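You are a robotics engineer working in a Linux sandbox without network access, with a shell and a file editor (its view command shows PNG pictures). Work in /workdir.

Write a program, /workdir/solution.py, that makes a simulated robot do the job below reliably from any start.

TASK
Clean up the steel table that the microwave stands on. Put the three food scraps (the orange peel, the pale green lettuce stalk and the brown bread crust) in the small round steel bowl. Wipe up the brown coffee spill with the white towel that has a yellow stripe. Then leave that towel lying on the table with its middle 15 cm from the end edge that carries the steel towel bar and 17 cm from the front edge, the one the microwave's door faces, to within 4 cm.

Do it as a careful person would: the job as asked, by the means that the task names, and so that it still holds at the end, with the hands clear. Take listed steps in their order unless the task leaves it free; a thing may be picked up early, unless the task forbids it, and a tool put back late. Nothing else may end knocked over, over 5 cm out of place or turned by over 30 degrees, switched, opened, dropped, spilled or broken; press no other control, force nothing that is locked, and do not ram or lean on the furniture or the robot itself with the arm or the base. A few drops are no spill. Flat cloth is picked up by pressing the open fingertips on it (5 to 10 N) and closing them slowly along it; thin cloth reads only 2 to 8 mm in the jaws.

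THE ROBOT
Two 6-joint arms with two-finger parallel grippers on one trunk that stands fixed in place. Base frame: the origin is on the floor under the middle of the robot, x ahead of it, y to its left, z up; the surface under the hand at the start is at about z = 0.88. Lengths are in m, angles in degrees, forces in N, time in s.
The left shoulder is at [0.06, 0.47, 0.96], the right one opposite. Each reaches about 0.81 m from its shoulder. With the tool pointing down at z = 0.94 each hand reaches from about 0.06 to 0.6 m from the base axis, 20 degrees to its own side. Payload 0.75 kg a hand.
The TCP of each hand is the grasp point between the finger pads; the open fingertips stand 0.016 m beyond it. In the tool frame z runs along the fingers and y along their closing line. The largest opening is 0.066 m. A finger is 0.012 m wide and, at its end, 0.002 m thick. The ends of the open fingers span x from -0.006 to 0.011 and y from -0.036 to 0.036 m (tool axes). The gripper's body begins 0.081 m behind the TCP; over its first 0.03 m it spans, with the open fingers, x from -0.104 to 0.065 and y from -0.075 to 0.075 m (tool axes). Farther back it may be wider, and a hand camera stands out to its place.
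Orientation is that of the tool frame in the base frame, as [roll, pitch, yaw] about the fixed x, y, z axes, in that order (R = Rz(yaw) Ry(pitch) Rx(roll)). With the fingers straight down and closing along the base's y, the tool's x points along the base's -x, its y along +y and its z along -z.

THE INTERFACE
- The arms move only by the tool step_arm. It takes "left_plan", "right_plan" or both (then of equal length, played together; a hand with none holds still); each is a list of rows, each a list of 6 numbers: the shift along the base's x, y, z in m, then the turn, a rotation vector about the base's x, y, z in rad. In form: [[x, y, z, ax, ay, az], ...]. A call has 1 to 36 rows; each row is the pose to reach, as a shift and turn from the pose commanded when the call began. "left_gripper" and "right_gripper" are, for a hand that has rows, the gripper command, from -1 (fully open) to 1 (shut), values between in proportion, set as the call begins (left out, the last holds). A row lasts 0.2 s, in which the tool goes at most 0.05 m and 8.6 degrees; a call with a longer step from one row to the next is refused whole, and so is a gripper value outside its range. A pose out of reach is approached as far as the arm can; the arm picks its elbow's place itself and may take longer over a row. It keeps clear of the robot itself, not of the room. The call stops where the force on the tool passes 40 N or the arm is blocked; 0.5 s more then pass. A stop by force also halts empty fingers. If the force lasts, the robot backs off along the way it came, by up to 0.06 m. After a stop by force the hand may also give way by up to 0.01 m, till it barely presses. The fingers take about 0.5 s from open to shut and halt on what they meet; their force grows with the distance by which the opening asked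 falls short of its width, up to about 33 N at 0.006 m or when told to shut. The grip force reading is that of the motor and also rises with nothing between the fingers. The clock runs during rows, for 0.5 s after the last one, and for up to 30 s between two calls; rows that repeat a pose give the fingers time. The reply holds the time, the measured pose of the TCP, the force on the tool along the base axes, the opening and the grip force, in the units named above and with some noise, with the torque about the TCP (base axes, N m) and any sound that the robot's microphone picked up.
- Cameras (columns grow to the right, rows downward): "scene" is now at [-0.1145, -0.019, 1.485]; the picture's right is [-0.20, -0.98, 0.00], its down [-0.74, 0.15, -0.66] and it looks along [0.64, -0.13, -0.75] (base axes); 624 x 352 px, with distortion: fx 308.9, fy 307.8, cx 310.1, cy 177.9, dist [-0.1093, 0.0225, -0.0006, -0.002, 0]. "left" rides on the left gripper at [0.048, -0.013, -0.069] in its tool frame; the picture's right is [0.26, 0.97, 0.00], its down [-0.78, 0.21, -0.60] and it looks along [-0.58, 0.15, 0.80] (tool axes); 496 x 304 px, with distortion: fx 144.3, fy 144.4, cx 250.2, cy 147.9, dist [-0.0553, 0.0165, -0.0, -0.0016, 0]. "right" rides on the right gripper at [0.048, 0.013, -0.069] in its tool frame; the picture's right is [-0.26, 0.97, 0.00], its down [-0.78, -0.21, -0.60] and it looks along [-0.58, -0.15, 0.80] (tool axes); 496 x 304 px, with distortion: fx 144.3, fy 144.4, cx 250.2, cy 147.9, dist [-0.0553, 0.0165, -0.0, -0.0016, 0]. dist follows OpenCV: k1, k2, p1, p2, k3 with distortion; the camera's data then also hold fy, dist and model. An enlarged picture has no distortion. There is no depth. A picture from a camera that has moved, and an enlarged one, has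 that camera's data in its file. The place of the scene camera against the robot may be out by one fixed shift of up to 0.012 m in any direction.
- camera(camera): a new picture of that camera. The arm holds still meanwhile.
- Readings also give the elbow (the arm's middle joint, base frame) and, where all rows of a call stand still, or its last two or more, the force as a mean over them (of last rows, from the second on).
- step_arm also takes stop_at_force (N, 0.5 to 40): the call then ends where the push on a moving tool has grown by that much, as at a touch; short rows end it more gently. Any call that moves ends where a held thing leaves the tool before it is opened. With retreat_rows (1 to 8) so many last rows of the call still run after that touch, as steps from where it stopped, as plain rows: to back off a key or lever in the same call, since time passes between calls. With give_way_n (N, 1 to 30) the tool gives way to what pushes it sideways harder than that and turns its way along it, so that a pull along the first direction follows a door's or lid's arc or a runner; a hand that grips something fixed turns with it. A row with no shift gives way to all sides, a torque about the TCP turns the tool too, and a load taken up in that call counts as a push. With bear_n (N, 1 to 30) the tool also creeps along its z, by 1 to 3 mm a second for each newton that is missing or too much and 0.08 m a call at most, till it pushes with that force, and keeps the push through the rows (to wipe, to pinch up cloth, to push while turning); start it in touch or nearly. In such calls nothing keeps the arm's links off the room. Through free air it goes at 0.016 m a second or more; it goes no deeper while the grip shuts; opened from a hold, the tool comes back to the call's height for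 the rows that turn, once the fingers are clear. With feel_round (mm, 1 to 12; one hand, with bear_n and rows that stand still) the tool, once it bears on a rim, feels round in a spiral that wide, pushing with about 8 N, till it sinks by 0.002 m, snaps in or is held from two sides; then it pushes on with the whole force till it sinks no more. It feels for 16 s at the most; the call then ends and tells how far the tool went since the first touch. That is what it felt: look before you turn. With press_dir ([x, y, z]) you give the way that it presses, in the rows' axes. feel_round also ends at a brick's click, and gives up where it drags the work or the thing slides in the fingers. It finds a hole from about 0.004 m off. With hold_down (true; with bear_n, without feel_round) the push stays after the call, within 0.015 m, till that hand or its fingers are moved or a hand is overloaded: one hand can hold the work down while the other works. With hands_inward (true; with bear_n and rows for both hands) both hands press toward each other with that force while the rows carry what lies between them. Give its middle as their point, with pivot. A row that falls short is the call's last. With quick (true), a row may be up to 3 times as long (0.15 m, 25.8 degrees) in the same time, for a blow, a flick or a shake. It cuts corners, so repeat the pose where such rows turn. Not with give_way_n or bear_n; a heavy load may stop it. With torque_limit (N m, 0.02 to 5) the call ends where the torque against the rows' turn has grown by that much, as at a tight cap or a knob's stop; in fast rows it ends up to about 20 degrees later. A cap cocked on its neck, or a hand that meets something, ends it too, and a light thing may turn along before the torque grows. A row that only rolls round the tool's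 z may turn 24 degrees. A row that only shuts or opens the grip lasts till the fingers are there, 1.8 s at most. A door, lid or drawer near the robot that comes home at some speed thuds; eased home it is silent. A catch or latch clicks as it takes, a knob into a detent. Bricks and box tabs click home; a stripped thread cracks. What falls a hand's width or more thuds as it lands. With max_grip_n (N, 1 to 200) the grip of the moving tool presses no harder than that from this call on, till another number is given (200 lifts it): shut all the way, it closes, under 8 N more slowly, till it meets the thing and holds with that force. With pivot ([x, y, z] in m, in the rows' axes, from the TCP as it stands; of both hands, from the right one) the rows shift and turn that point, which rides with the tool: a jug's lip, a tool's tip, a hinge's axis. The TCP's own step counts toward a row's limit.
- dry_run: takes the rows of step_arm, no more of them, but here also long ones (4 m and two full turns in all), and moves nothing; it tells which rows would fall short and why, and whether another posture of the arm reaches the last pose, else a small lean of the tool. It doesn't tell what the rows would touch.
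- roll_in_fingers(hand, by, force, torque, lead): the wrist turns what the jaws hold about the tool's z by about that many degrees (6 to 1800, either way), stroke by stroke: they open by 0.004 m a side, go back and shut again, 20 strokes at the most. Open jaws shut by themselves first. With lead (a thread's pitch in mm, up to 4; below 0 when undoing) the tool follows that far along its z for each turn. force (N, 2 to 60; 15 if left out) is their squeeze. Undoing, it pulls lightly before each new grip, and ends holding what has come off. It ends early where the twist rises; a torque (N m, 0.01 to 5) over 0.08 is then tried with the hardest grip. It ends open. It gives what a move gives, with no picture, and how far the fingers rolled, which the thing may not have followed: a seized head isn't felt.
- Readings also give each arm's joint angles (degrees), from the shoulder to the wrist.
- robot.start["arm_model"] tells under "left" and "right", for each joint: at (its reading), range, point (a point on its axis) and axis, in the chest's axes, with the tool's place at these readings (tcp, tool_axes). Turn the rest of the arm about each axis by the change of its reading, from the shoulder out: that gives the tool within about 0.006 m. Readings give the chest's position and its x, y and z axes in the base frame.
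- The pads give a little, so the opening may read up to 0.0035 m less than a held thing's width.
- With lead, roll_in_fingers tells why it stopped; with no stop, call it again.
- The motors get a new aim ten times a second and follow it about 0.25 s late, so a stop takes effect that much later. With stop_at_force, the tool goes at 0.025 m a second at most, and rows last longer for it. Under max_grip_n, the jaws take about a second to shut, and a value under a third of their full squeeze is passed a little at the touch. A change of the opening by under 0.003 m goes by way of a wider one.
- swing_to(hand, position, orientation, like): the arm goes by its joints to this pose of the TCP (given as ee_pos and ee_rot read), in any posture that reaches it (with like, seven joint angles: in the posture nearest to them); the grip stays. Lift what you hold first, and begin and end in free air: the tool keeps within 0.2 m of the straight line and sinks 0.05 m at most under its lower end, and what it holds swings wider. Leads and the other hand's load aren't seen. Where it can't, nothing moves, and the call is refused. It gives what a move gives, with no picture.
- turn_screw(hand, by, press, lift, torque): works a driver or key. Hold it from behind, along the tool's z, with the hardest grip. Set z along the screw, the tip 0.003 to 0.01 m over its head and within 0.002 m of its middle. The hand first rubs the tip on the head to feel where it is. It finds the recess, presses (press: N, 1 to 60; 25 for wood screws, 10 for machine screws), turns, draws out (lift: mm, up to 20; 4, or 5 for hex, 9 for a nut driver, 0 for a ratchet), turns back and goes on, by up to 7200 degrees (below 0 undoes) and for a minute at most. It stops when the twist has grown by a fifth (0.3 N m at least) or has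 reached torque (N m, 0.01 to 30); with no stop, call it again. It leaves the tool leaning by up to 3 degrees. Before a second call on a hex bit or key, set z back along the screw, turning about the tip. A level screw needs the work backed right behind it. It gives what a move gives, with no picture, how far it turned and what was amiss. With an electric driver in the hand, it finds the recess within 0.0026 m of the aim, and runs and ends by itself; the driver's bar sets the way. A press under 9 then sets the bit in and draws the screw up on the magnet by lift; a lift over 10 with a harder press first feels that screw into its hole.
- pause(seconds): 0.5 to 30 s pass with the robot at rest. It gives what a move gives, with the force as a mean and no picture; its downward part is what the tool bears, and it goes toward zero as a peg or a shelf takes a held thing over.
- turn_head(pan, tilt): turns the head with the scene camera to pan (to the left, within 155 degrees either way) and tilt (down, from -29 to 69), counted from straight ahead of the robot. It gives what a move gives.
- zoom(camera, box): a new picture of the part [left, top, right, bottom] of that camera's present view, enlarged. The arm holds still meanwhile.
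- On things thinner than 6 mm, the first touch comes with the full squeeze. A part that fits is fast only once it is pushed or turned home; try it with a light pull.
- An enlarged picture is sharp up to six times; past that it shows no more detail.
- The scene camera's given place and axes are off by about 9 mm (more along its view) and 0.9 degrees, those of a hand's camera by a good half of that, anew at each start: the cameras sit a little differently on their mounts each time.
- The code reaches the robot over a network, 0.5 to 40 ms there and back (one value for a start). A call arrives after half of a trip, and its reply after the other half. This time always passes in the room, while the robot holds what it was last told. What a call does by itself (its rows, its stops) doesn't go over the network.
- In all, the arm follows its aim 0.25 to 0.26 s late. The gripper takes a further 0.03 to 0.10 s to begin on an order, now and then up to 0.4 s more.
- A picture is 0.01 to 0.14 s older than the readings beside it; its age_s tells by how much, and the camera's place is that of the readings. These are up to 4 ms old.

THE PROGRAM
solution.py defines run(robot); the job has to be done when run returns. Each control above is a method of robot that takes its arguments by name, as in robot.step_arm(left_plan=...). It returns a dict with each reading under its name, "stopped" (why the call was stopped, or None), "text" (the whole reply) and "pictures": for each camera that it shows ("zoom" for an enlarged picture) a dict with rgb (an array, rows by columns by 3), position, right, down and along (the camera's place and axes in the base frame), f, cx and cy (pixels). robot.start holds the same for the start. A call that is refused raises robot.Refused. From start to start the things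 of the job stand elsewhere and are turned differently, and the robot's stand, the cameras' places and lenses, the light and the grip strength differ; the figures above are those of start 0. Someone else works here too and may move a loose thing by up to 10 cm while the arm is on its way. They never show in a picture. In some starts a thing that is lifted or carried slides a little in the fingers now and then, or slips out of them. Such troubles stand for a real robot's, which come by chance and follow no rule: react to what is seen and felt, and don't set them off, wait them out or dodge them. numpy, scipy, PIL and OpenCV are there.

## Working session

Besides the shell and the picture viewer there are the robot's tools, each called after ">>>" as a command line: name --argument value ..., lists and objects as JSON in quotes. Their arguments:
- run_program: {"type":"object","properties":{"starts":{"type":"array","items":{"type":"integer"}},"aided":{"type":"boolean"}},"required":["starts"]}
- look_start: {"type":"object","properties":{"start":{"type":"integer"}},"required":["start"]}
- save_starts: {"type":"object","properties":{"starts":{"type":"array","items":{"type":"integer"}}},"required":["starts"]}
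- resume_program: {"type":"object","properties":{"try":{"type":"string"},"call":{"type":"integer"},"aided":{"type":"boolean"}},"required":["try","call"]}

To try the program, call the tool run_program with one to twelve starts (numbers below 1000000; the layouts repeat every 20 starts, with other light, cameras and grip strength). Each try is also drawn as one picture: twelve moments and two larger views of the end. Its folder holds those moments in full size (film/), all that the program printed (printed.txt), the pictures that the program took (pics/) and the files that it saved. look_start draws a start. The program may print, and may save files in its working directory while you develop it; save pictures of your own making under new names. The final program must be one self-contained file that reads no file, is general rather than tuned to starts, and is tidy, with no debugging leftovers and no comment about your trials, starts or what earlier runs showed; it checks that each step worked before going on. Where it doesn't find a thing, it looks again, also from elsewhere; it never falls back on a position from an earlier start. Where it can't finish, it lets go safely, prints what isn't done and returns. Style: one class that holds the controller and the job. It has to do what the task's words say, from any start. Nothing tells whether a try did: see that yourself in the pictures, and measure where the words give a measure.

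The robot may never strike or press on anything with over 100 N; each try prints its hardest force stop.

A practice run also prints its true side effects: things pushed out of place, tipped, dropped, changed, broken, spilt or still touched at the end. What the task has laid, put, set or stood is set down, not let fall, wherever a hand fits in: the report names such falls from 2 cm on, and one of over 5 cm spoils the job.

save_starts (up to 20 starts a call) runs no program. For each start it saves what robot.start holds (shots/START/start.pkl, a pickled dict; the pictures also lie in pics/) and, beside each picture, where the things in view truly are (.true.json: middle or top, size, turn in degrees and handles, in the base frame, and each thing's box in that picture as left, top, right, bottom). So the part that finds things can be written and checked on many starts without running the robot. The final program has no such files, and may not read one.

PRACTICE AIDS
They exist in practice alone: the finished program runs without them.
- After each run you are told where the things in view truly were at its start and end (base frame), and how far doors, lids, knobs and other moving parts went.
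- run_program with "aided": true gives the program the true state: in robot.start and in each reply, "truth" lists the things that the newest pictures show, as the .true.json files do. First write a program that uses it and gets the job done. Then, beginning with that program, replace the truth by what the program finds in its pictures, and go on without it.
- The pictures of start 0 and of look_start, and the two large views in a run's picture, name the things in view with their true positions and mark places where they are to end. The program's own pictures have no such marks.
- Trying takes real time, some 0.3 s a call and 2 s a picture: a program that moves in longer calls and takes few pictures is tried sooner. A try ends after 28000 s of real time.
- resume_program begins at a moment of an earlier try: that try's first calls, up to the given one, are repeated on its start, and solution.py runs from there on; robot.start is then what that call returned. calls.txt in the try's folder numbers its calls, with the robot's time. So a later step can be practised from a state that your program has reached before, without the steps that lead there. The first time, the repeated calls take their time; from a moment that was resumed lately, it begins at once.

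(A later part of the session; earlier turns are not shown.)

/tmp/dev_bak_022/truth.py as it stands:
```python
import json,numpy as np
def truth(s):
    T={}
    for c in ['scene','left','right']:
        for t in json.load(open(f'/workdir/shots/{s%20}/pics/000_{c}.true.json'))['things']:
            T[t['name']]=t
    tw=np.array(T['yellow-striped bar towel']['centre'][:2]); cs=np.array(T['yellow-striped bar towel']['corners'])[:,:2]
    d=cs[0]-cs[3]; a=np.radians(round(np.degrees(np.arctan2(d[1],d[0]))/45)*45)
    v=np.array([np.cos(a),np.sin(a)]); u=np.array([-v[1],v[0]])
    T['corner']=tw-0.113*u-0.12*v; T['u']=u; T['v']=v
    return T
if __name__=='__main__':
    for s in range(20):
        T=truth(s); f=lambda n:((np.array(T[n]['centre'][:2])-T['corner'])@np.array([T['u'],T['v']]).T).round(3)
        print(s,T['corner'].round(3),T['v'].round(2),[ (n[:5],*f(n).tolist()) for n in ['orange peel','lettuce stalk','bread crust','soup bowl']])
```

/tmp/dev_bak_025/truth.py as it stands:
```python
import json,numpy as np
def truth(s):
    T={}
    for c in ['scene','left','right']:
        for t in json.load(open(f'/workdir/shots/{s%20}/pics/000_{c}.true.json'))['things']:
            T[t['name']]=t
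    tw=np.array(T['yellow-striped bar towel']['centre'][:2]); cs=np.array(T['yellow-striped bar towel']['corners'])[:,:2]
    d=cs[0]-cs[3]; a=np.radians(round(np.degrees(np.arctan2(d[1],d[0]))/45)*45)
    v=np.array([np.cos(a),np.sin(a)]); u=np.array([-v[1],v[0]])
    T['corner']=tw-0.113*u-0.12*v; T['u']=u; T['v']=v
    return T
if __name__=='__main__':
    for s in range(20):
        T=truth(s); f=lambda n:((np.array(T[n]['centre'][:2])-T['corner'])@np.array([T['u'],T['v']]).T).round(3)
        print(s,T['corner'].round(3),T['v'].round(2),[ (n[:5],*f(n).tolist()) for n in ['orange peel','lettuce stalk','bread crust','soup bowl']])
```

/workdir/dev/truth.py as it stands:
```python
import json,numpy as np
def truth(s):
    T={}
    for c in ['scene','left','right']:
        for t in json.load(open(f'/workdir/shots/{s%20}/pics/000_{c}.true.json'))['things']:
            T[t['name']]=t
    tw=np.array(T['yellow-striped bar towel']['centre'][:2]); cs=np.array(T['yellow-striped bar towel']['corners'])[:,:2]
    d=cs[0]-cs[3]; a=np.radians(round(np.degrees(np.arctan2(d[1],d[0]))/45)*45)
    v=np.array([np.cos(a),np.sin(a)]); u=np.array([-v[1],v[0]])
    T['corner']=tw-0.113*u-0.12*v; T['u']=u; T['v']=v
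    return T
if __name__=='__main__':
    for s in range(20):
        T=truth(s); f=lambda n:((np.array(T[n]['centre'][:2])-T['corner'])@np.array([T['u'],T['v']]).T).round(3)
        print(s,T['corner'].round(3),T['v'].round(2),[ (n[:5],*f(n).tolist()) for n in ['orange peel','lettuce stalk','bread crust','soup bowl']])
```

>>> run_program --starts '[300,301,303,304,305,306,307,308,311,312,317,318]' --aided true

```text
start 300: the program ran to its end; ended at 444 s after 276 calls; force stops 0; side effects: none; picture: runs/028_start300/film.png
truly, at the start (base frame, m): orange peel middle [0.47, -0.028, 0.887], turned 31.0 degrees; soup bowl middle [0.718, 0.151, 0.906], turned 8.0 degrees; lettuce stalk middle [0.639, -0.181, 0.888], turned -2.0 degrees; bread crust middle [0.602, -0.088, 0.889], turned -134.0 degrees; yellow-striped bar towel middle [0.425, -0.208, 0.884], its own corners [[0.415, -0.094, 0.881], [0.409, -0.098, 0.883], [0.414, -0.102, 0.884], [0.42, -0.104, 0.885]], 26% lying open
truly, at the end (base frame, m): orange peel middle [0.69, 0.172, 0.9], turned 73.0 degrees; soup bowl middle [0.716, 0.164, 0.906], turned 19.0 degrees; lettuce stalk middle [0.714, 0.168, 0.918], turned 156.0 degrees; bread crust middle [0.73, 0.171, 0.9], turned -17.0 degrees; yellow-striped bar towel middle [0.478, -0.21, 0.884], its own corners [[0.475, -0.097, 0.881], [0.469, -0.1, 0.883], [0.476, -0.108, 0.884], [0.473, -0.104, 0.886]], 27% lying open; microwave table top [0.833, -0.182, 0.88], turned -135.0 degrees
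truly, parts that move: microwave time dial turns from 0 (shut) to 330 (open) degrees: 0 at the start, 0 to 0 on the way, 0 at the end; microwave start button slides from 0 (shut) to 2 (open) mm: -0 at the start, -0 to -0 on the way, -0 at the end; microwave stop button slides from 0 (shut) to 2 (open) mm: -0 at the start, -0 to -0 on the way, -0 at the end; microwave door turns from 0 (shut) to 100 (open) degrees: 0 at the start, 0 to 0 on the way, 0 at the end; microwave turntable turns from 0 (shut) to 90 (open) degrees: 0 at the start, 0 to 0 on the way, 0 at the end
Looking again, because the fingers closed on nothing.
Done: putting the scraps in the bowl.
Done: leaving the bowl in its place.
Done: wiping up the spill.
Done: laying the towel in its place.
real 829 sim 444.2 calls 276

start 301: the program ran to its end; ended at 511 s after 334 calls; force stops 0; side effects: none; picture: runs/028_start301/film.png
truly, at the start (base frame, m): orange peel middle [0.31, -0.163, 0.887], turned -118.0 degrees; soup bowl middle [0.454, 0.02, 0.906], turned -65.0 degrees; lettuce stalk middle [0.316, -0.281, 0.888], turned -100.0 degrees; bread crust middle [0.47, -0.127, 0.889], turned -97.0 degrees; yellow-striped bar towel middle [0.348, -0.397, 0.884], its own corners [[0.26, -0.323, 0.881], [0.259, -0.33, 0.883], [0.265, -0.33, 0.884], [0.27, -0.326, 0.885]], 26% lying open; oil bottle lid middle [0.43, 0.53, 1.083], turned -90.0 degrees; hot sauce bottle lid middle [0.5, 0.43, 1.083], turned -90.0 degrees; oil bottle middle [0.43, 0.53, 0.984], turned -90.0 degrees; hot sauce bottle middle [0.5, 0.43, 0.984], turned -90.0 degrees; dip cup middle [0.37, 0.7, 0.898], turned -90.0 degrees; microwave time dial middle [0.563, -0.139, 1.037], turned to 0.0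 degrees (shut 0.0, open 330.0); microwave start button middle [0.572, -0.161, 0.929], slid to -0.0 (shut 0.0, open 0.002); microwave stop button middle [0.572, -0.117, 0.929], slid to -0.0 (shut 0.0, open 0.002); dip cup middle [0.37, 0.8, 0.898], turned -90.0 degrees; microwave door middle [0.588, 0.106, 1.031], turned to 0.0 degrees (shut 0.0, open 100.0)
truly, at the end (base frame, m): orange peel middle [0.456, 0.012, 0.894], turned -132.0 degrees; soup bowl middle [0.454, 0.019, 0.906], turned -67.0 degrees; lettuce stalk middle [0.441, 0.04, 0.901], turned -137.0 degrees; bread crust middle [0.477, 0.023, 0.91], turned -140.0 degrees; yellow-striped bar towel middle [0.396, -0.344, 0.884], its own corners [[0.333, -0.245, 0.881], [0.331, -0.251, 0.882], [0.337, -0.252, 0.884], [0.337, -0.269, 0.886]], 28% lying open; dip cup middle [0.37, 0.7, 0.898], turned -90.0 degrees; oil bottle middle [0.43, 0.53, 0.984], turned -90.0 degrees; dip cup middle [0.37, 0.9, 0.898], turned -90.0 degrees
truly, parts that move: microwave time dial turns from 0 (shut) to 330 (open) degrees: 0 at the start, 0 to 0 on the way, 0 at the end; microwave start button slides from 0 (shut) to 2 (open) mm: -0 at the start, -0 to -0 on the way, -0 at the end; microwave stop button slides from 0 (shut) to 2 (open) mm: -0 at the start, -0 to -0 on the way, -0 at the end; microwave door turns from 0 (shut) to 100 (open) degrees: 0 at the start, 0 to 0 on the way, 0 at the end; microwave turntable turns from 0 (shut) to 90 (open) degrees: 0 at the start, 0 to 0 on the way, 0 at the end
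Looking again, because the scrap found no room in the bowl.
Looking again, because the scrap found no room in the bowl.
Looking again, because the fingers closed on nothing.
Done: putting the scraps in the bowl.
Done: leaving the bowl in its place.
Done: wiping up the spill.
Done: laying the towel in its place.
real 955 sim 510.6 calls 334

start 303: the program ran to its end; ended at 338 s after 208 calls; force stops 0; side effects: none; picture: runs/028_start303/film.png
truly, at the start (base frame, m): orange peel middle [0.439, -0.127, 0.887], turned -43.0 degrees; soup bowl middle [0.573, -0.065, 0.906], turned 69.0 degrees; lettuce stalk middle [0.534, -0.252, 0.888], turned -2.0 degrees; bread crust middle [0.692, -0.272, 0.889], turned 61.0 degrees; yellow-striped bar towel middle [0.39, -0.314, 0.884], its own corners [[0.38, -0.2, 0.881], [0.374, -0.204, 0.883], [0.379, -0.208, 0.884], [0.385, -0.21, 0.885]], 26% lying open
truly, at the end (base frame, m): orange peel middle [0.594, -0.074, 0.9], turned 59.0 degrees; soup bowl middle [0.571, -0.071, 0.906], turned 76.0 degrees; lettuce stalk middle [0.563, -0.067, 0.895], turned 58.0 degrees; bread crust middle [0.54, -0.077, 0.912], turned 94.0 degrees; yellow-striped bar towel middle [0.452, -0.325, 0.885], its own corners [[0.442, -0.21, 0.881], [0.435, -0.215, 0.882], [0.448, -0.229, 0.884], [0.452, -0.226, 0.886]], 28% lying open
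truly, parts that move: microwave time dial turns from 0 (shut) to 330 (open) degrees: 0 at the start, 0 to 0 on the way, 0 at the end; microwave start button slides from 0 (shut) to 2 (open) mm: -0 at the start, -0 to -0 on the way, -0 at the end; microwave stop button slides from 0 (shut) to 2 (open) mm: -0 at the start, -0 to -0 on the way, -0 at the end; microwave door turns from 0 (shut) to 100 (open) degrees: 0 at the start, 0 to 0 on the way, 0 at the end; microwave turntable turns from 0 (shut) to 90 (open) degrees: 0 at the start, 0 to 0 on the way, 0 at the end
Done: putting the scraps in the bowl.
Done: leaving the bowl in its place.
Done: wiping up the spill.
Done: laying the towel in its place.
real 669 sim 337.6 calls 208

start 304: the program ran to its end; ended at 371 s after 232 calls; force stops 0; side effects: none; picture: runs/028_start304/film.png
truly, at the start (base frame, m): orange peel middle [0.347, -0.177, 0.887], turned 82.0 degrees; soup bowl middle [0.42, 0.23, 0.906], turned -176.0 degrees; lettuce stalk middle [0.414, 0.069, 0.888], turned -132.0 degrees; bread crust middle [0.502, -0.074, 0.889], turned -49.0 degrees; yellow-striped bar towel middle [0.398, -0.347, 0.884], its own corners [[0.31, -0.273, 0.881], [0.309, -0.28, 0.883], [0.315, -0.28, 0.884], [0.32, -0.276, 0.885]], 26% lying open; oil bottle lid middle [0.48, 0.58, 1.083], turned -90.0 degrees; hot sauce bottle lid middle [0.55, 0.48, 1.083], turned -90.0 degrees; oil bottle middle [0.48, 0.58, 0.984], turned -90.0 degrees; hot sauce bottle middle [0.55, 0.48, 0.984], turned -90.0 degrees; dip cup middle [0.42, 0.75, 0.898], turned -90.0 degrees; microwave time dial middle [0.613, -0.089, 1.037], turned to 0.0 degrees (shut 0.0, open 330.0); microwave start button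 middle [0.622, -0.111, 0.929], slid to -0.0 (shut 0.0, open 0.002); microwave door middle [0.638, 0.156, 1.031], turned to 0.0 degrees (shut 0.0, open 100.0); microwave stop button middle [0.622, -0.067, 0.929], slid to -0.0 (shut 0.0, open 0.002); dip cup middle [0.42, 0.85, 0.898], turned -90.0 degrees
truly, at the end (base frame, m): orange peel middle [0.456, 0.224, 0.917], turned 159.0 degrees; soup bowl middle [0.43, 0.236, 0.906], turned -169.0 degrees; lettuce stalk middle [0.406, 0.249, 0.907], turned -24.0 degrees; bread crust middle [0.444, 0.231, 0.905], turned -25.0 degrees; yellow-striped bar towel middle [0.448, -0.306, 0.885], its own corners [[0.371, -0.218, 0.881], [0.366, -0.236, 0.883], [0.373, -0.234, 0.884], [0.376, -0.233, 0.885]], 26% lying open; oil bottle lid middle [0.48, 0.58, 1.083], turned -90.0 degrees; dip cup middle [0.42, 0.75, 0.898], turned -90.0 degrees; oil bottle middle [0.48, 0.58, 0.984], turned -90.0 degrees; dip cup middle [0.42, 0.85, 0.898], turned -90.0 degrees
truly, parts that move: microwave time dial turns from 0 (shut) to 330 (open) degrees: 0 at the start, 0 to 0 on the way, 0 at the end; microwave start button slides from 0 (shut) to 2 (open) mm: -0 at the start, -0 to -0 on the way, -0 at the end; microwave door turns from 0 (shut) to 100 (open) degrees: 0 at the start, 0 to 0 on the way, 0 at the end; microwave stop button slides from 0 (shut) to 2 (open) mm: -0 at the start, -0 to -0 on the way, -0 at the end; microwave turntable turns from 0 (shut) to 90 (open) degrees: 0 at the start, 0 to 0 on the way, 0 at the end
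Done: putting the scraps in the bowl.
Done: leaving the bowl in its place.
Done: wiping up the spill.
Done: laying the towel in its place.
real 778 sim 371.4 calls 232

start 305: the program ran to its end; ended at 822 s after 566 calls; force stops 0; side effects: none; picture: runs/028_start305/film.png
truly, at the start (base frame, m): orange peel middle [0.426, -0.004, 0.887], turned 21.0 degrees; soup bowl middle [0.701, 0.136, 0.906], turned -47.0 degrees; lettuce stalk middle [0.568, -0.173, 0.888], turned -171.0 degrees; bread crust middle [0.66, -0.054, 0.889], turned -20.0 degrees; yellow-striped bar towel middle [0.39, -0.173, 0.884], its own corners [[0.38, -0.058, 0.881], [0.374, -0.063, 0.883], [0.379, -0.067, 0.884], [0.385, -0.068, 0.885]], 26% lying open; microwave table top [0.798, -0.147, 0.88], turned -135.0 degrees; microwave time dial middle [0.724, -0.142, 1.037], turned to 0.0 degrees (shut 0.0, open 330.0)
truly, at the end (base frame, m): orange peel middle [0.7, 0.127, 0.894], turned 68.0 degrees; soup bowl middle [0.691, 0.131, 0.906], turned -40.0 degrees; lettuce stalk middle [0.679, 0.127, 0.909], turned 0.0 degrees; bread crust middle [0.67, 0.151, 0.913], turned 25.0 degrees; yellow-striped bar towel middle [0.448, -0.18, 0.886], its own corners [[0.449, -0.07, 0.881], [0.443, -0.073, 0.882], [0.45, -0.087, 0.884], [0.451, -0.082, 0.886]], 25% lying open; microwave table top [0.798, -0.147, 0.88], turned -135.0 degrees
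truly, parts that move: microwave time dial turns from 0 (shut) to 330 (open) degrees: 0 at the start, 0 to 0 on the way, 0 at the end; microwave start button slides from 0 (shut) to 2 (open) mm: -0 at the start, -0 to -0 on the way, -0 at the end; microwave stop button slides from 0 (shut) to 2 (open) mm: -0 at the start, -0 to -0 on the way, -0 at the end; microwave door turns from 0 (shut) to 100 (open) degrees: 0 at the start, 0 to 0 on the way, 0 at the end; microwave turntable turns from 0 (shut) to 90 (open) degrees: 0 at the start, 0 to 0 on the way, 0 at the end
Looking again, because the fingers closed on nothing.
Looking again, because the scrap found no room in the bowl.
Looking again, because the scrap found no room in the bowl.
Looking again, because the scrap found no room in the bowl.
Done: putting the scraps in the bowl.
Done: leaving the bowl in its place.
Done: wiping up the spill.
Done: laying the towel in its place.
real 1338 sim 821.5 calls 566

start 306: the program ran to its end; ended at 359 s after 225 calls; force stops 0; side effects: none; picture: runs/028_start306/film.png
truly, at the start (base frame, m): orange peel middle [0.267, -0.054, 0.887], turned -14.0 degrees; soup bowl middle [0.396, 0.18, 0.906], turned 167.0 degrees; lettuce stalk middle [0.427, -0.058, 0.888], turned 31.0 degrees; bread crust middle [0.503, 0.041, 0.889], turned 132.0 degrees; yellow-striped bar towel middle [0.348, -0.297, 0.884], its own corners [[0.26, -0.223, 0.881], [0.259, -0.23, 0.883], [0.265, -0.23, 0.884], [0.271, -0.226, 0.885]], 26% lying open; microwave time dial middle [0.563, -0.038, 1.037], turned to 0.0 degrees (shut 0.0, open 330.0); microwave stop button middle [0.572, -0.016, 0.929], slid to -0.0 (shut 0.0, open 0.002); microwave door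 middle [0.588, 0.206, 1.031], turned to 0.0 degrees (shut 0.0, open 100.0); microwave start button middle [0.572, -0.06, 0.929], slid to -0.0 (shut 0.0, open 0.002)
truly, at the end (base frame, m): orange peel middle [0.401, 0.176, 0.894], turned -41.0 degrees; soup bowl middle [0.396, 0.18, 0.906], turned 167.0 degrees; lettuce stalk middle [0.392, 0.163, 0.909], turned 60.0 degrees; bread crust middle [0.426, 0.192, 0.914], turned 118.0 degrees; yellow-striped bar towel middle [0.396, -0.254, 0.885], its own corners [[0.315, -0.175, 0.881], [0.316, -0.177, 0.883], [0.323, -0.175, 0.884], [0.328, -0.173, 0.885]], 26% lying open; oil bottle lid middle [0.43, 0.63, 1.083], turned -90.0 degrees; oil bottle middle [0.43, 0.63, 0.984], turned -90.0 degrees; dip cup middle [0.37, 0.8, 0.898], turned -90.0 degrees; hot sauce bottle lid middle [0.5, 0.53, 1.083], turned -90.0 degrees; hot sauce bottle middle [0.5, 0.53, 0.984], turned -90.0 degrees
truly, parts that move: microwave time dial turns from 0 (shut) to 330 (open) degrees: 0 at the start, 0 to 0 on the way, 0 at the end; microwave stop button slides from 0 (shut) to 2 (open) mm: -0 at the start, -0 to -0 on the way, -0 at the end; microwave door turns from 0 (shut) to 100 (open) degrees: 0 at the start, 0 to 0 on the way, 0 at the end; microwave start button slides from 0 (shut) to 2 (open) mm: -0 at the start, -0 to -0 on the way, -0 at the end; microwave turntable turns from 0 (shut) to 90 (open) degrees: 0 at the start, 0 to 0 on the way, 0 at the end
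Done: putting the scraps in the bowl.
Done: leaving the bowl in its place.
Done: wiping up the spill.
Done: laying the towel in its place.
real 736 sim 358.5 calls 225

start 307: the program ran to its end; ended at 410 s after 250 calls; force stops 0; side effects: none; picture: runs/028_start307/film.png
truly, at the start (base frame, m): orange peel middle [0.565, -0.046, 0.887], turned 60.0 degrees; soup bowl middle [0.6, 0.093, 0.906], turned 132.0 degrees; lettuce stalk middle [0.505, -0.126, 0.888], turned -152.0 degrees; bread crust middle [0.552, -0.185, 0.889], turned -103.0 degrees; yellow-striped bar towel middle [0.39, -0.173, 0.884], its own corners [[0.38, -0.058, 0.881], [0.374, -0.063, 0.883], [0.379, -0.067, 0.884], [0.385, -0.068, 0.885]], 26% lying open; microwave time dial middle [0.724, -0.142, 1.037], turned to 0.0 degrees (shut 0.0, open 330.0); microwave start button middle [0.715, -0.164, 0.929], slid to -0.0 (shut 0.0, open 0.002)
truly, at the end (base frame, m): orange peel middle [0.602, 0.094, 0.894], turned 55.0 degrees; soup bowl middle [0.597, 0.097, 0.906], turned 135.0 degrees; lettuce stalk middle [0.577, 0.087, 0.919], turned -152.0 degrees; bread crust middle [0.586, 0.117, 0.909], turned 58.0 degrees; yellow-striped bar towel middle [0.45, -0.181, 0.885], its own corners [[0.438, -0.065, 0.881], [0.432, -0.069, 0.882], [0.451, -0.085, 0.883], [0.469, -0.09, 0.887]], 28% lying open
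truly, parts that move: microwave time dial turns from 0 (shut) to 330 (open) degrees: 0 at the start, 0 to 0 on the way, 0 at the end; microwave start button slides from 0 (shut) to 2 (open) mm: -0 at the start, -0 to -0 on the way, -0 at the end; microwave stop button slides from 0 (shut) to 2 (open) mm: -0 at the start, -0 to -0 on the way, -0 at the end; microwave door turns from 0 (shut) to 100 (open) degrees: 0 at the start, 0 to 0 on the way, 0 at the end
Done: putting the scraps in the bowl.
Done: leaving the bowl in its place.
Done: wiping up the spill.
Done: laying the towel in its place.
real 815 sim 410.3 calls 250

start 308: the program ran to its end; ended at 427 s after 265 calls; force stops 0; side effects: none; picture: runs/028_start308/film.png
truly, at the start (base frame, m): orange peel middle [0.404, -0.235, 0.887], turned -167.0 degrees; soup bowl middle [0.304, -0.04, 0.906], turned -156.0 degrees; lettuce stalk middle [0.309, -0.296, 0.888], turned -7.0 degrees; bread crust middle [0.482, -0.102, 0.889], turned -34.0 degrees; yellow-striped bar towel middle [0.348, -0.397, 0.884], its own corners [[0.26, -0.323, 0.881], [0.259, -0.33, 0.883], [0.265, -0.33, 0.884], [0.271, -0.326, 0.885]], 26% lying open; oil bottle lid middle [0.43, 0.53, 1.083], turned -90.0 degrees; hot sauce bottle lid middle [0.5, 0.43, 1.083], turned -90.0 degrees; oil bottle middle [0.43, 0.53, 0.984], turned -90.0 degrees; hot sauce bottle middle [0.5, 0.43, 0.984], turned -90.0 degrees; dip cup middle [0.37, 0.7, 0.898], turned -90.0 degrees; dip cup middle [0.37, 0.8, 0.898], turned -90.0 degrees; microwave door middle [0.588, 0.106, 1.031], turned to 0.0 degrees (shut 0.0, open 100.0); microwave time dial middle [0.563, -0.138, 1.037], turned to 0.0 degrees (shut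 0.0, open 330.0); microwave start button middle [0.572, -0.16, 0.929], slid to -0.0 (shut 0.0, open 0.002)
truly, at the end (base frame, m): orange peel middle [0.313, -0.022, 0.898], turned -114.0 degrees; soup bowl middle [0.306, -0.036, 0.906], turned -159.0 degrees; lettuce stalk middle [0.311, -0.028, 0.912], turned -28.0 degrees; bread crust middle [0.295, -0.056, 0.908], turned -28.0 degrees; yellow-striped bar towel middle [0.403, -0.354, 0.885], its own corners [[0.309, -0.292, 0.881], [0.309, -0.298, 0.882], [0.312, -0.318, 0.884], [0.327, -0.297, 0.884]], 27% lying open; oil bottle lid middle [0.43, 0.53, 1.083], turned -90.0 degrees; dip cup middle [0.37, 0.7, 0.898], turned -90.0 degrees; oil bottle middle [0.43, 0.53, 0.984], turned -90.0 degrees; dip cup middle [0.37, 0.9, 0.898], turned -90.0 degrees; hot sauce bottle lid middle [0.5, 0.43, 1.083], turned -90.0 degrees
truly, parts that move: microwave door turns from 0 (shut) to 100 (open) degrees: 0 at the start, 0 to 0 on the way, 0 at the end; microwave time dial turns from 0 (shut) to 330 (open) degrees: 0 at the start, 0 to 0 on the way, 0 at the end; microwave start button slides from 0 (shut) to 2 (open) mm: -0 at the start, -0 to -0 on the way, -0 at the end; microwave stop button slides from 0 (shut) to 2 (open) mm: -0 at the start, -0 to -0 on the way, -0 at the end; microwave turntable turns from 0 (shut) to 90 (open) degrees: 0 at the start, 0 to 0 on the way, 0 at the end
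Looking again, because a scrap is no longer where it was.
Looking again, because a scrap is no longer where it was.
Looking again, because a scrap is no longer where it was.
Done: putting the scraps in the bowl.
Done: leaving the bowl in its place.
Done: wiping up the spill.
Looking again, because the towel is no longer where it was.
Looking again, because the towel is no longer where it was.
Done: laying the towel in its place.
real 822 sim 426.4 calls 265

start 311: the program ran to its end; ended at 351 s after 234 calls; force stops 0; side effects: none; picture: runs/028_start311/film.png
truly, at the start (base frame, m): orange peel middle [0.265, 0.458, 0.887], turned 117.0 degrees; soup bowl middle [0.345, 0.6, 0.906], turned -55.0 degrees; lettuce stalk middle [0.48, 0.421, 0.888], turned -69.0 degrees; bread crust middle [0.526, 0.568, 0.889], turned -102.0 degrees; yellow-striped bar towel middle [0.348, 0.303, 0.884], its own corners [[0.26, 0.377, 0.881], [0.259, 0.37, 0.883], [0.265, 0.37, 0.884], [0.271, 0.374, 0.885]], 26% lying open; microwave time dial middle [0.563, 0.561, 1.037], turned to 0.0 degrees (shut 0.0, open 330.0); microwave start button middle [0.572, 0.54, 0.929], slid to -0.0 (shut 0.0, open 0.002); microwave stop button middle [0.572, 0.584, 0.929], slid to -0.0 (shut 0.0, open 0.002)
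truly, at the end (base frame, m): orange peel middle [0.326, 0.597, 0.91], turned -156.0 degrees; soup bowl middle [0.35, 0.603, 0.906], turned -57.0 degrees; lettuce stalk middle [0.368, 0.611, 0.901], turned 25.0 degrees; bread crust middle [0.354, 0.619, 0.927], turned -28.0 degrees; yellow-striped bar towel middle [0.392, 0.352, 0.885], its own corners [[0.336, 0.454, 0.881], [0.324, 0.431, 0.883], [0.334, 0.436, 0.884], [0.348, 0.441, 0.889]], 27% lying open
truly, parts that move: microwave time dial turns from 0 (shut) to 330 (open) degrees: 0 at the start, 0 to 0 on the way, 0 at the end; microwave start button slides from 0 (shut) to 2 (open) mm: -0 at the start, -0 to -0 on the way, -0 at the end; microwave stop button slides from 0 (shut) to 2 (open) mm: -0 at the start, -0 to -0 on the way, -0 at the end; microwave door turns from 0 (shut) to 100 (open) degrees: 0 at the start, 0 to 0 on the way, 0 at the end; microwave turntable turns from 0 (shut) to 90 (open) degrees: 0 at the start, 0 to 0 on the way, 0 at the end
Done: putting the scraps in the bowl.
Done: leaving the bowl in its place.
Done: wiping up the spill.
Done: laying the towel in its place.
real 752 sim 351.2 calls 234

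start 312: the program ran to its end; ended at 323 s after 202 calls; force stops 0; side effects: none; picture: runs/028_start312/film.png
truly, at the start (base frame, m): orange peel middle [0.319, -0.197, 0.887], turned -8.0 degrees; soup bowl middle [0.467, 0.045, 0.906], turned 169.0 degrees; lettuce stalk middle [0.402, -0.209, 0.888], turned -24.0 degrees; bread crust middle [0.56, -0.131, 0.889], turned 134.0 degrees; yellow-striped bar towel middle [0.398, -0.347, 0.884], its own corners [[0.31, -0.273, 0.881], [0.309, -0.28, 0.883], [0.315, -0.28, 0.884], [0.32, -0.276, 0.885]], 26% lying open; oil bottle lid middle [0.48, 0.58, 1.083], turned -90.0 degrees; hot sauce bottle lid middle [0.55, 0.48, 1.083], turned -90.0 degrees; oil bottle middle [0.48, 0.58, 0.984], turned -90.0 degrees; hot sauce bottle middle [0.55, 0.48, 0.984], turned -90.0 degrees; dip cup middle [0.42, 0.75, 0.898], turned -90.0 degrees; microwave time dial middle [0.613, -0.089, 1.037], turned to 0.0 degrees (shut 0.0, open 330.0); microwave door middle [0.638, 0.156, 1.031], turned to 0.0 degrees (shut 0.0, open 100.0); microwave start button middle [0.622, -0.111, 0.929], slid to -0.0 (shut 0.0, open 0.002); dip cup middle [0.42, 0.85, 0.898], turned -90.0 degrees
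truly, at the end (base frame, m): orange peel middle [0.458, 0.072, 0.911], turned 53.0 degrees; soup bowl middle [0.466, 0.048, 0.906], turned 167.0 degrees; lettuce stalk middle [0.479, 0.03, 0.913], turned 57.0 degrees; bread crust middle [0.473, 0.054, 0.896], turned 146.0 degrees; yellow-striped bar towel middle [0.45, -0.301, 0.885], its own corners [[0.378, -0.209, 0.881], [0.373, -0.22, 0.882], [0.377, -0.222, 0.884], [0.403, -0.223, 0.885]], 26% lying open; oil bottle lid middle [0.48, 0.58, 1.083], turned -90.0 degrees; dip cup middle [0.42, 0.75, 0.898], turned -90.0 degrees; oil bottle middle [0.48, 0.58, 0.984], turned -90.0 degrees
truly, parts that move: microwave time dial turns from 0 (shut) to 330 (open) degrees: 0 at the start, 0 to 0 on the way, 0 at the end; microwave door turns from 0 (shut) to 100 (open) degrees: 0 at the start, 0 to 0 on the way, 0 at the end; microwave start button slides from 0 (shut) to 2 (open) mm: -0 at the start, -0 to -0 on the way, -0 at the end; microwave stop button slides from 0 (shut) to 2 (open) mm: -0 at the start, -0 to -0 on the way, -0 at the end; microwave turntable turns from 0 (shut) to 90 (open) degrees: 0 at the start, 0 to 0 on the way, 0 at the end
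Done: putting the scraps in the bowl.
Done: leaving the bowl in its place.
Done: wiping up the spill.
Done: laying the towel in its place.
real 640 sim 322.8 calls 202

start 317: the program ran to its end; ended at 440 s after 274 calls; force stops 0; side effects: none; picture: runs/028_start317/film.png
truly, at the start (base frame, m): orange peel middle [0.523, -0.049, 0.887], turned -171.0 degrees; soup bowl middle [0.701, 0.106, 0.906], turned 138.0 degrees; lettuce stalk middle [0.528, -0.137, 0.888], turned 31.0 degrees; bread crust middle [0.721, -0.148, 0.889], turned -41.0 degrees; yellow-striped bar towel middle [0.425, -0.208, 0.884], its own corners [[0.415, -0.094, 0.881], [0.409, -0.098, 0.883], [0.414, -0.102, 0.884], [0.42, -0.104, 0.885]], 26% lying open
truly, at the end (base frame, m): orange peel middle [0.693, 0.109, 0.894], turned -117.0 degrees; soup bowl middle [0.7, 0.107, 0.906], turned 142.0 degrees; lettuce stalk middle [0.681, 0.11, 0.909], turned 154.0 degrees; bread crust middle [0.683, 0.106, 0.926], turned 57.0 degrees; yellow-striped bar towel middle [0.48, -0.211, 0.884], its own corners [[0.486, -0.098, 0.881], [0.48, -0.101, 0.883], [0.485, -0.105, 0.884], [0.488, -0.108, 0.886]], 28% lying open; microwave table top [0.833, -0.182, 0.88], turned -135.0 degrees
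truly, parts that move: microwave time dial turns from 0 (shut) to 330 (open) degrees: 0 at the start, 0 to 0 on the way, 0 at the end; microwave start button slides from 0 (shut) to 2 (open) mm: -0 at the start, -0 to -0 on the way, -0 at the end; microwave stop button slides from 0 (shut) to 2 (open) mm: -0 at the start, -0 to -0 on the way, -0 at the end; microwave door turns from 0 (shut) to 100 (open) degrees: 0 at the start, 0 to 0 on the way, 0 at the end; microwave turntable turns from 0 (shut) to 90 (open) degrees: 0 at the start, 0 to 0 on the way, 0 at the end
Done: putting the scraps in the bowl.
Done: leaving the bowl in its place.
Done: wiping up the spill.
Done: laying the towel in its place.
real 826 sim 439.7 calls 274

start 318: the program ran to its end; ended at 579 s after 343 calls; force stops 0; side effects: none; picture: runs/028_start318/film.png
truly, at the start (base frame, m): orange peel middle [0.322, -0.192, 0.887], turned 24.0 degrees; soup bowl middle [0.4, 0.09, 0.906], turned 85.0 degrees; lettuce stalk middle [0.406, -0.179, 0.888], turned -43.0 degrees; bread crust middle [0.539, 0.063, 0.889], turned 55.0 degrees; yellow-striped bar towel middle [0.348, -0.297, 0.884], its own corners [[0.26, -0.223, 0.881], [0.259, -0.23, 0.883], [0.265, -0.23, 0.884], [0.27, -0.226, 0.885]], 26% lying open; hot sauce bottle lid middle [0.5, 0.53, 1.083], turned -90.0 degrees; oil bottle lid middle [0.43, 0.63, 1.083], turned -90.0 degrees; hot sauce bottle middle [0.5, 0.53, 0.984], turned -90.0 degrees; oil bottle middle [0.43, 0.63, 0.984], turned -90.0 degrees; microwave door middle [0.588, 0.206, 1.031], turned to 0.0 degrees (shut 0.0, open 100.0); microwave time dial middle [0.563, -0.039, 1.037], turned to 0.0 degrees (shut 0.0, open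 330.0); dip cup middle [0.37, 0.8, 0.898], turned -90.0 degrees; microwave start button middle [0.572, -0.061, 0.929], slid to -0.0 (shut 0.0, open 0.002); microwave stop button middle [0.572, -0.017, 0.929], slid to -0.0 (shut 0.0, open 0.002)
truly, at the end (base frame, m): orange peel middle [0.405, 0.083, 0.905], turned 68.0 degrees; soup bowl middle [0.385, 0.084, 0.906], turned 97.0 degrees; lettuce stalk middle [0.378, 0.088, 0.895], turned 55.0 degrees; bread crust middle [0.381, 0.051, 0.916], turned -20.0 degrees; yellow-striped bar towel middle [0.398, -0.246, 0.885], its own corners [[0.327, -0.158, 0.881], [0.326, -0.162, 0.883], [0.325, -0.194, 0.884], [0.327, -0.187, 0.884]], 26% lying open; microwave table top [0.618, 0.01, 0.88], turned -90.0 degrees; oil bottle lid middle [0.43, 0.63, 1.083], turned -90.0 degrees; oil bottle middle [0.43, 0.63, 0.984], turned -90.0 degrees; dip cup middle [0.37, 0.8, 0.898], turned -90.0 degrees; dip cup middle [0.37, 0.9, 0.898], turned -90.0 degrees; hot sauce bottle lid middle [0.5, 0.53, 1.083], turned -90.0 degrees; hot sauce bottle middle [0.5, 0.53, 0.984], turned -90.0 degrees
truly, parts that move: microwave door turns from 0 (shut) to 100 (open) degrees: 0 at the start, 0 to 0 on the way, 0 at the end; microwave time dial turns from 0 (shut) to 330 (open) degrees: 0 at the start, 0 to 0 on the way, 0 at the end; microwave start button slides from 0 (shut) to 2 (open) mm: -0 at the start, -0 to -0 on the way, -0 at the end; microwave stop button slides from 0 (shut) to 2 (open) mm: -0 at the start, -0 to -0 on the way, -0 at the end; microwave turntable turns from 0 (shut) to 90 (open) degrees: 0 at the start, 0 to 0 on the way, 0 at the end
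Looking again, because a scrap is no longer where it was.
Looking again, because the scrap found no room in the bowl.
Looking again, because the scrap found no room in the bowl.
Done: putting the scraps in the bowl.
Done: leaving the bowl in its place.
Done: wiping up the spill.
Done: laying the towel in its place.
real 1069 sim 578.6 calls 343
```

```bash
cd /workdir; python3 dev/towel_err.py 028 | sed -E 's/ +\[[-0-9 ]*\] a-?[0-9]+ \|//' | cut -c1-120; cat > dev/drops.sh <<'E'
#!/bin/bash
# summary of each go at the bowl
grep -E "find_bowl .* 0.022 |^ABOVE|^put_in_bowl|^sink|^pick_up \[" /workdir/runs/$1/log.txt | awk '/^pick_up/{print; on=1; next} on{print} /^put_in_bowl/{on=0}' | sed -E "s/, 'size.*//; s/'xy': //; s/ -> None//; s/   find_bowl \[[-0-9., ]*\] 0.022 -> /  fb /" | cut -c1-130
E
chmod +x dev/drops.sh; dev/drops.sh 028_start301 | head -60
```

```text
028_start300 1: true-goal [-24 -46] seen-true [0 1] a-0 | 2: true-goal [-1 -11] seen-true [0 1] a-2
028_start301 1: true-goal [-22 -58] seen-true [4 1] a-15 | 2: true-goal [16 -2] seen-true [2 -3] a-19
028_start303 1: true-goal [-19 -28] seen-true [3 5] a-1 | 2: true-goal [-1 2] seen-true [3 0] a-1
028_start304 1: true-goal [-17 -40] seen-true [6 1] a-12 | 2: true-goal [4 0] seen-true [6 1] a-8
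028_start305 1: true-goal [-26 -36] seen-true [1 -3] a4 | 2: true-goal [-1 -4] seen-true [1 -5] a-1
028_start306 1: true-goal [-18 -46] seen-true [2 -3] a-4 | 2: true-goal [6 -2] seen-true [3 -1] a-8
028_start307 1: true-goal [-26 -50] seen-true [4 0] a0 | 2: true-goal [0 -2] seen-true [6 -3] a-3
028_start308 1: true-goal [-25 -41] seen-true [1 -1] a11 | 2: true-goal [6 5] seen-true [6 -6] a6
028_start311 1: true-goal [-15 -41] seen-true [2 -3] a2 | 2: true-goal [12 -6] seen-true [-1 3] a-24
028_start312 1: true-goal [-22 -36] seen-true [5 -1] a-7 | 2: true-goal [9 2] seen-true [4 1] a-11
028_start317 1: true-goal [-26 -42] seen-true [0 1] a-1 | 2: true-goal [0 -9] seen-true [1 -3] a-6
028_start318 1: true-goal [-12 -49] seen-true [1 -3] a-0 | 2: true-goal [14 0] seen-true [1 -2] a-14
pick_up ['right', {[0.3042, -0.1577], 'turn': 61.0941
  fb [[0.4463, 0.0245], 0.467]
ABOVE right [0.4366, 0.0135, 0.9755, 51.9732, 28.5909] [0.4463, 0.0245]
sink ['right', [0.4363, 0.0117, 0.904, 52.0003, 28.0]] -> 0.008 
put_in_bowl ['right'] [[-0.0066, -0.0088, 0.9021]]
pick_up ['right', {[0.3126, -0.2748], 'turn': 82.2797
  fb [[0.4303, 0.0241], 0.3317]
  fb [[0.4443, 0.0221], 0.3358]
  fb [[0.4283, 0.0301], 0.2938]
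  fb [[0.4303, 0.0221], 0.3394]
  fb [[0.4463, 0.0241], 0.3707]
put_in_bowl TROUBLE the scrap found no room in the bowl
pick_up ['right', {[0.3136, -0.2748], 'turn': 84.0549
  fb [[0.4284, 0.0227], 0.3281]
  fb [[0.4464, 0.0247], 0.3844]
  fb [[0.4264, 0.0207], 0.3169]
  fb [[0.4464, 0.0247], 0.3914]
  fb [[0.4304, 0.0207], 0.3274]
put_in_bowl TROUBLE the scrap found no room in the bowl
pick_up ['right', {[0.3137, -0.274], 'turn': 83.481
  fb [[0.4294, 0.0231], 0.3217]
  fb [[0.4454, 0.0251], 0.3642]
  fb [[0.4254, 0.0211], 0.3184]
  fb [[0.4454, 0.0251], 0.3301]
  fb [[0.4454, 0.0251], 0.3305]
ABOVE right [0.4238, 0.0394, 0.976, 37.1609, 28.3676] [0.4454, 0.0251]
sink ['right', [0.4227, 0.0382, 0.91, 37.0991, 28.0]] -> 0.0131 
put_in_bowl ['right'] [[-0.0066, -0.0088, 0.9021], [-0.0178, 0.0165, 0.9131]]
pick_up ['right', {[0.5164, -0.0541], 'turn': 172.2609
  fb [[0.4502, 0.0356], 0.478]
ABOVE right [0.4663, 0.0391, 0.9755, 37.6523, 40.067] [0.4522, 0.0376]
sink ['right', [0.4678, 0.0372, 0.928, 37.3104, 40.0]] -> 0.0004 
put_in_bowl ['right'] [[-0.0066, -0.0088, 0.9021], [-0.0178, 0.0165, 0.9131], [0.0258, 0.012, 0.9116]]
```

```bash
cd /workdir; dev/drops.sh 028_start305 | cut -c1-110 | grep -v ^ABOVE | awk '/^  fb/{printf "%s", $0; next}{print}' | sed -E "s/  fb \[\[/(/g; s/\], / /g" | cut -c1-200; echo; dev/drops.sh 028_start318 | grep -v ^ABOVE | awk '/^  fb/{printf "%s", $0; next}{print}' | sed -E "s/  fb \[\[/(/g; s/\], / /g" | cut -c1-200
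```

```text
pick_up ['left', {[0.4887, -0.0283 'turn': 20.2603
(0.7008, 0.1427 0.4239]sink ['left', [0.7032, 0.1395, 0.91, -27.2159, 55.0]] -> 0.0197 
put_in_bowl ['left'] [[0.0119, -0.0071, 0.9184]]
pick_up ['right', {[0.5599, -0.1632 'turn': 10.0236
sink ['right', [0.4514, -0.0512, 0.8984, 105.0, 16.0]] -> 0.0031 
sink ['left', [0.4681, -0.0497, 0.8993, -75.3875, 40.0]] -> 0.0021 
pick_up ['left', {[0.4699, -0.0565 'turn': 105.9982
(0.698, 0.1319 0.3949]sink ['left', [0.67, 0.1477, 0.928, -27.8676, 50.0]] -> 0.0018 
put_in_bowl ['left'] [[0.0119, -0.0071, 0.9184 [-0.0222, 0.011, 0.917]]
pick_up ['right', {[0.6516, -0.0369 'turn': 157.3083
sink ['right', [0.4527, -0.045, 0.8991, 105.0, 24.0]] -> 0.0035 
sink ['left', [0.4716, -0.0474, 0.8993, -69.29, 40.0]] -> 0.0023 
pick_up ['left', {[0.4741, -0.054 'turn': 108.5092
(0.6883, 0.132 0.285]sink ['left', [0.6516, 0.133, 0.934, -13.441, 50.0]] -> 0.0043 
(0.6723, 0.132 0.2764](0.6803, 0.132 0.3249](0.6823, 0.132 0.3107]sink ['left', [0.6436, 0.1351, 0.934, -13.6074, 50.0]] -> 0.015 
(0.6883, 0.13 0.4667]put_in_bowl TROUBLE the scrap found no room in the bowl
pick_up ['left', {[0.4733, -0.0568 'turn': 109.2585
(0.6878, 0.1291 0.4775]sink ['left', [0.6927, 0.1578, 0.934, -43.5196, 55.0]] -> 0.0085 
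(0.6878, 0.1291 0.4459]sink ['left', [0.6807, 0.1647, 0.934, -43.5196, 65.0]] -> 0.0037 
(0.6878, 0.1291 0.4447]sink ['left', [0.6807, 0.1647, 0.934, -43.5196, 65.0]] -> 0.0035 
(0.6878, 0.1291 0.4578]sink ['left', [0.6807, 0.1647, 0.934, -43.5196, 65.0]] -> 0.0039 
(0.6878, 0.1291 0.44]sink ['left', [0.6807, 0.1647, 0.934, -43.5196, 65.0]] -> 0.0038 
put_in_bowl TROUBLE the scrap found no room in the bowl
pick_up ['left', {[0.4731, -0.0607 'turn': 108.5189
(0.687, 0.1284 0.4303]sink ['left', [0.6819, 0.1621, 0.934, -43.6642, 65.0]] -> 0.0035 
(0.687, 0.1264 0.4517]sink ['left', [0.6819, 0.1621, 0.934, -43.6642, 65.0]] -> 0.0036 
(0.687, 0.1264 0.4409]sink ['left', [0.6819, 0.1621, 0.934, -43.6642, 65.0]] -> 0.0039 
(0.687, 0.1264 0.4324]sink ['left', [0.6819, 0.1621, 0.934, -43.6642, 65.0]] -> 0.0041 
(0.687, 0.1264 0.4322]sink ['left', [0.6819, 0.1621, 0.934, -43.6642, 65.0]] -> 0.0038 
put_in_bowl TROUBLE the scrap found no room in the bowl
pick_up ['left', {[0.4728, -0.0623 'turn': 109.2013
(0.6896, 0.1263 0.4093]sink ['left', [0.6828, 0.1585, 0.94, -28.6502, 50.0]] -> 0.0019 
(0.6896, 0.1263 0.3682]sink ['left', [0.6828, 0.1585, 0.94, -28.6502, 50.0]] -> -0.0009 
(0.6896, 0.1263 0.3674]sink ['left', [0.6828, 0.1585, 0.94, -28.6502, 50.0]] -> -0.0033 
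put_in_bowl ['left'] [[0.0119, -0.0071, 0.9184 [-0.0222, 0.011, 0.917 [-0.0273, 0.0011, 0.9124 [-0.0275,

pick_up ['right', {[0.3988, -0.1647 'turn': 138.4202
(0.3946, 0.0912 0.4966]sink ['right', [0.3742, 0.0876, 0.91, 44.3822, 35.0]] -> 0.0007 
put_in_bowl ['right'] [[-0.015, -0.0053, 0.9013]]
pick_up ['left', {[0.298, -0.1893 'turn': 24.4029
(0.3516, 0.0701 0.3323](0.3696, 0.0821 0.3071](0.3516, 0.0701 0.3462](0.3696, 0.0821 0.3186](0.3516, 0.0701 0.3514]put_in_bowl TROUBLE the scrap found no room in the bowl
pick_up ['left', {[0.2933, -0.1933 'turn': 24.1185
(0.3525, 0.0719 0.3217](0.3705, 0.0839 0.3207](0.3525, 0.0819 0.3088](0.3705, 0.0839 0.308](0.3525, 0.0719 0.3179]put_in_bowl TROUBLE the scrap found no room in the bowl
pick_up ['left', {[0.2872, -0.1938 'turn': 23.1133
(0.3524, 0.075 0.3395](0.3704, 0.087 0.3142](0.3724, 0.085 0.3228]sink ['left', [0.3843, 0.0873, 0.91, -35.9841, 10.0]] -> 0.0163 
put_in_bowl ['left'] [[-0.015, -0.0053, 0.9013 [0.02, -0.0023, 0.9072]]
pick_up ['left', {[0.5217, 0.0553 'turn': 145.8321
(0.2966, 0.122 0.4543]sink ['left', [0.292, 0.0994, 0.922, -101.0225, 28.0]] -> 0.013 
put_in_bowl ['left'] [[-0.015, -0.0053, 0.9013 [0.02, -0.0023, 0.9072 [-0.0066, -0.0352, 0.915]]
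```

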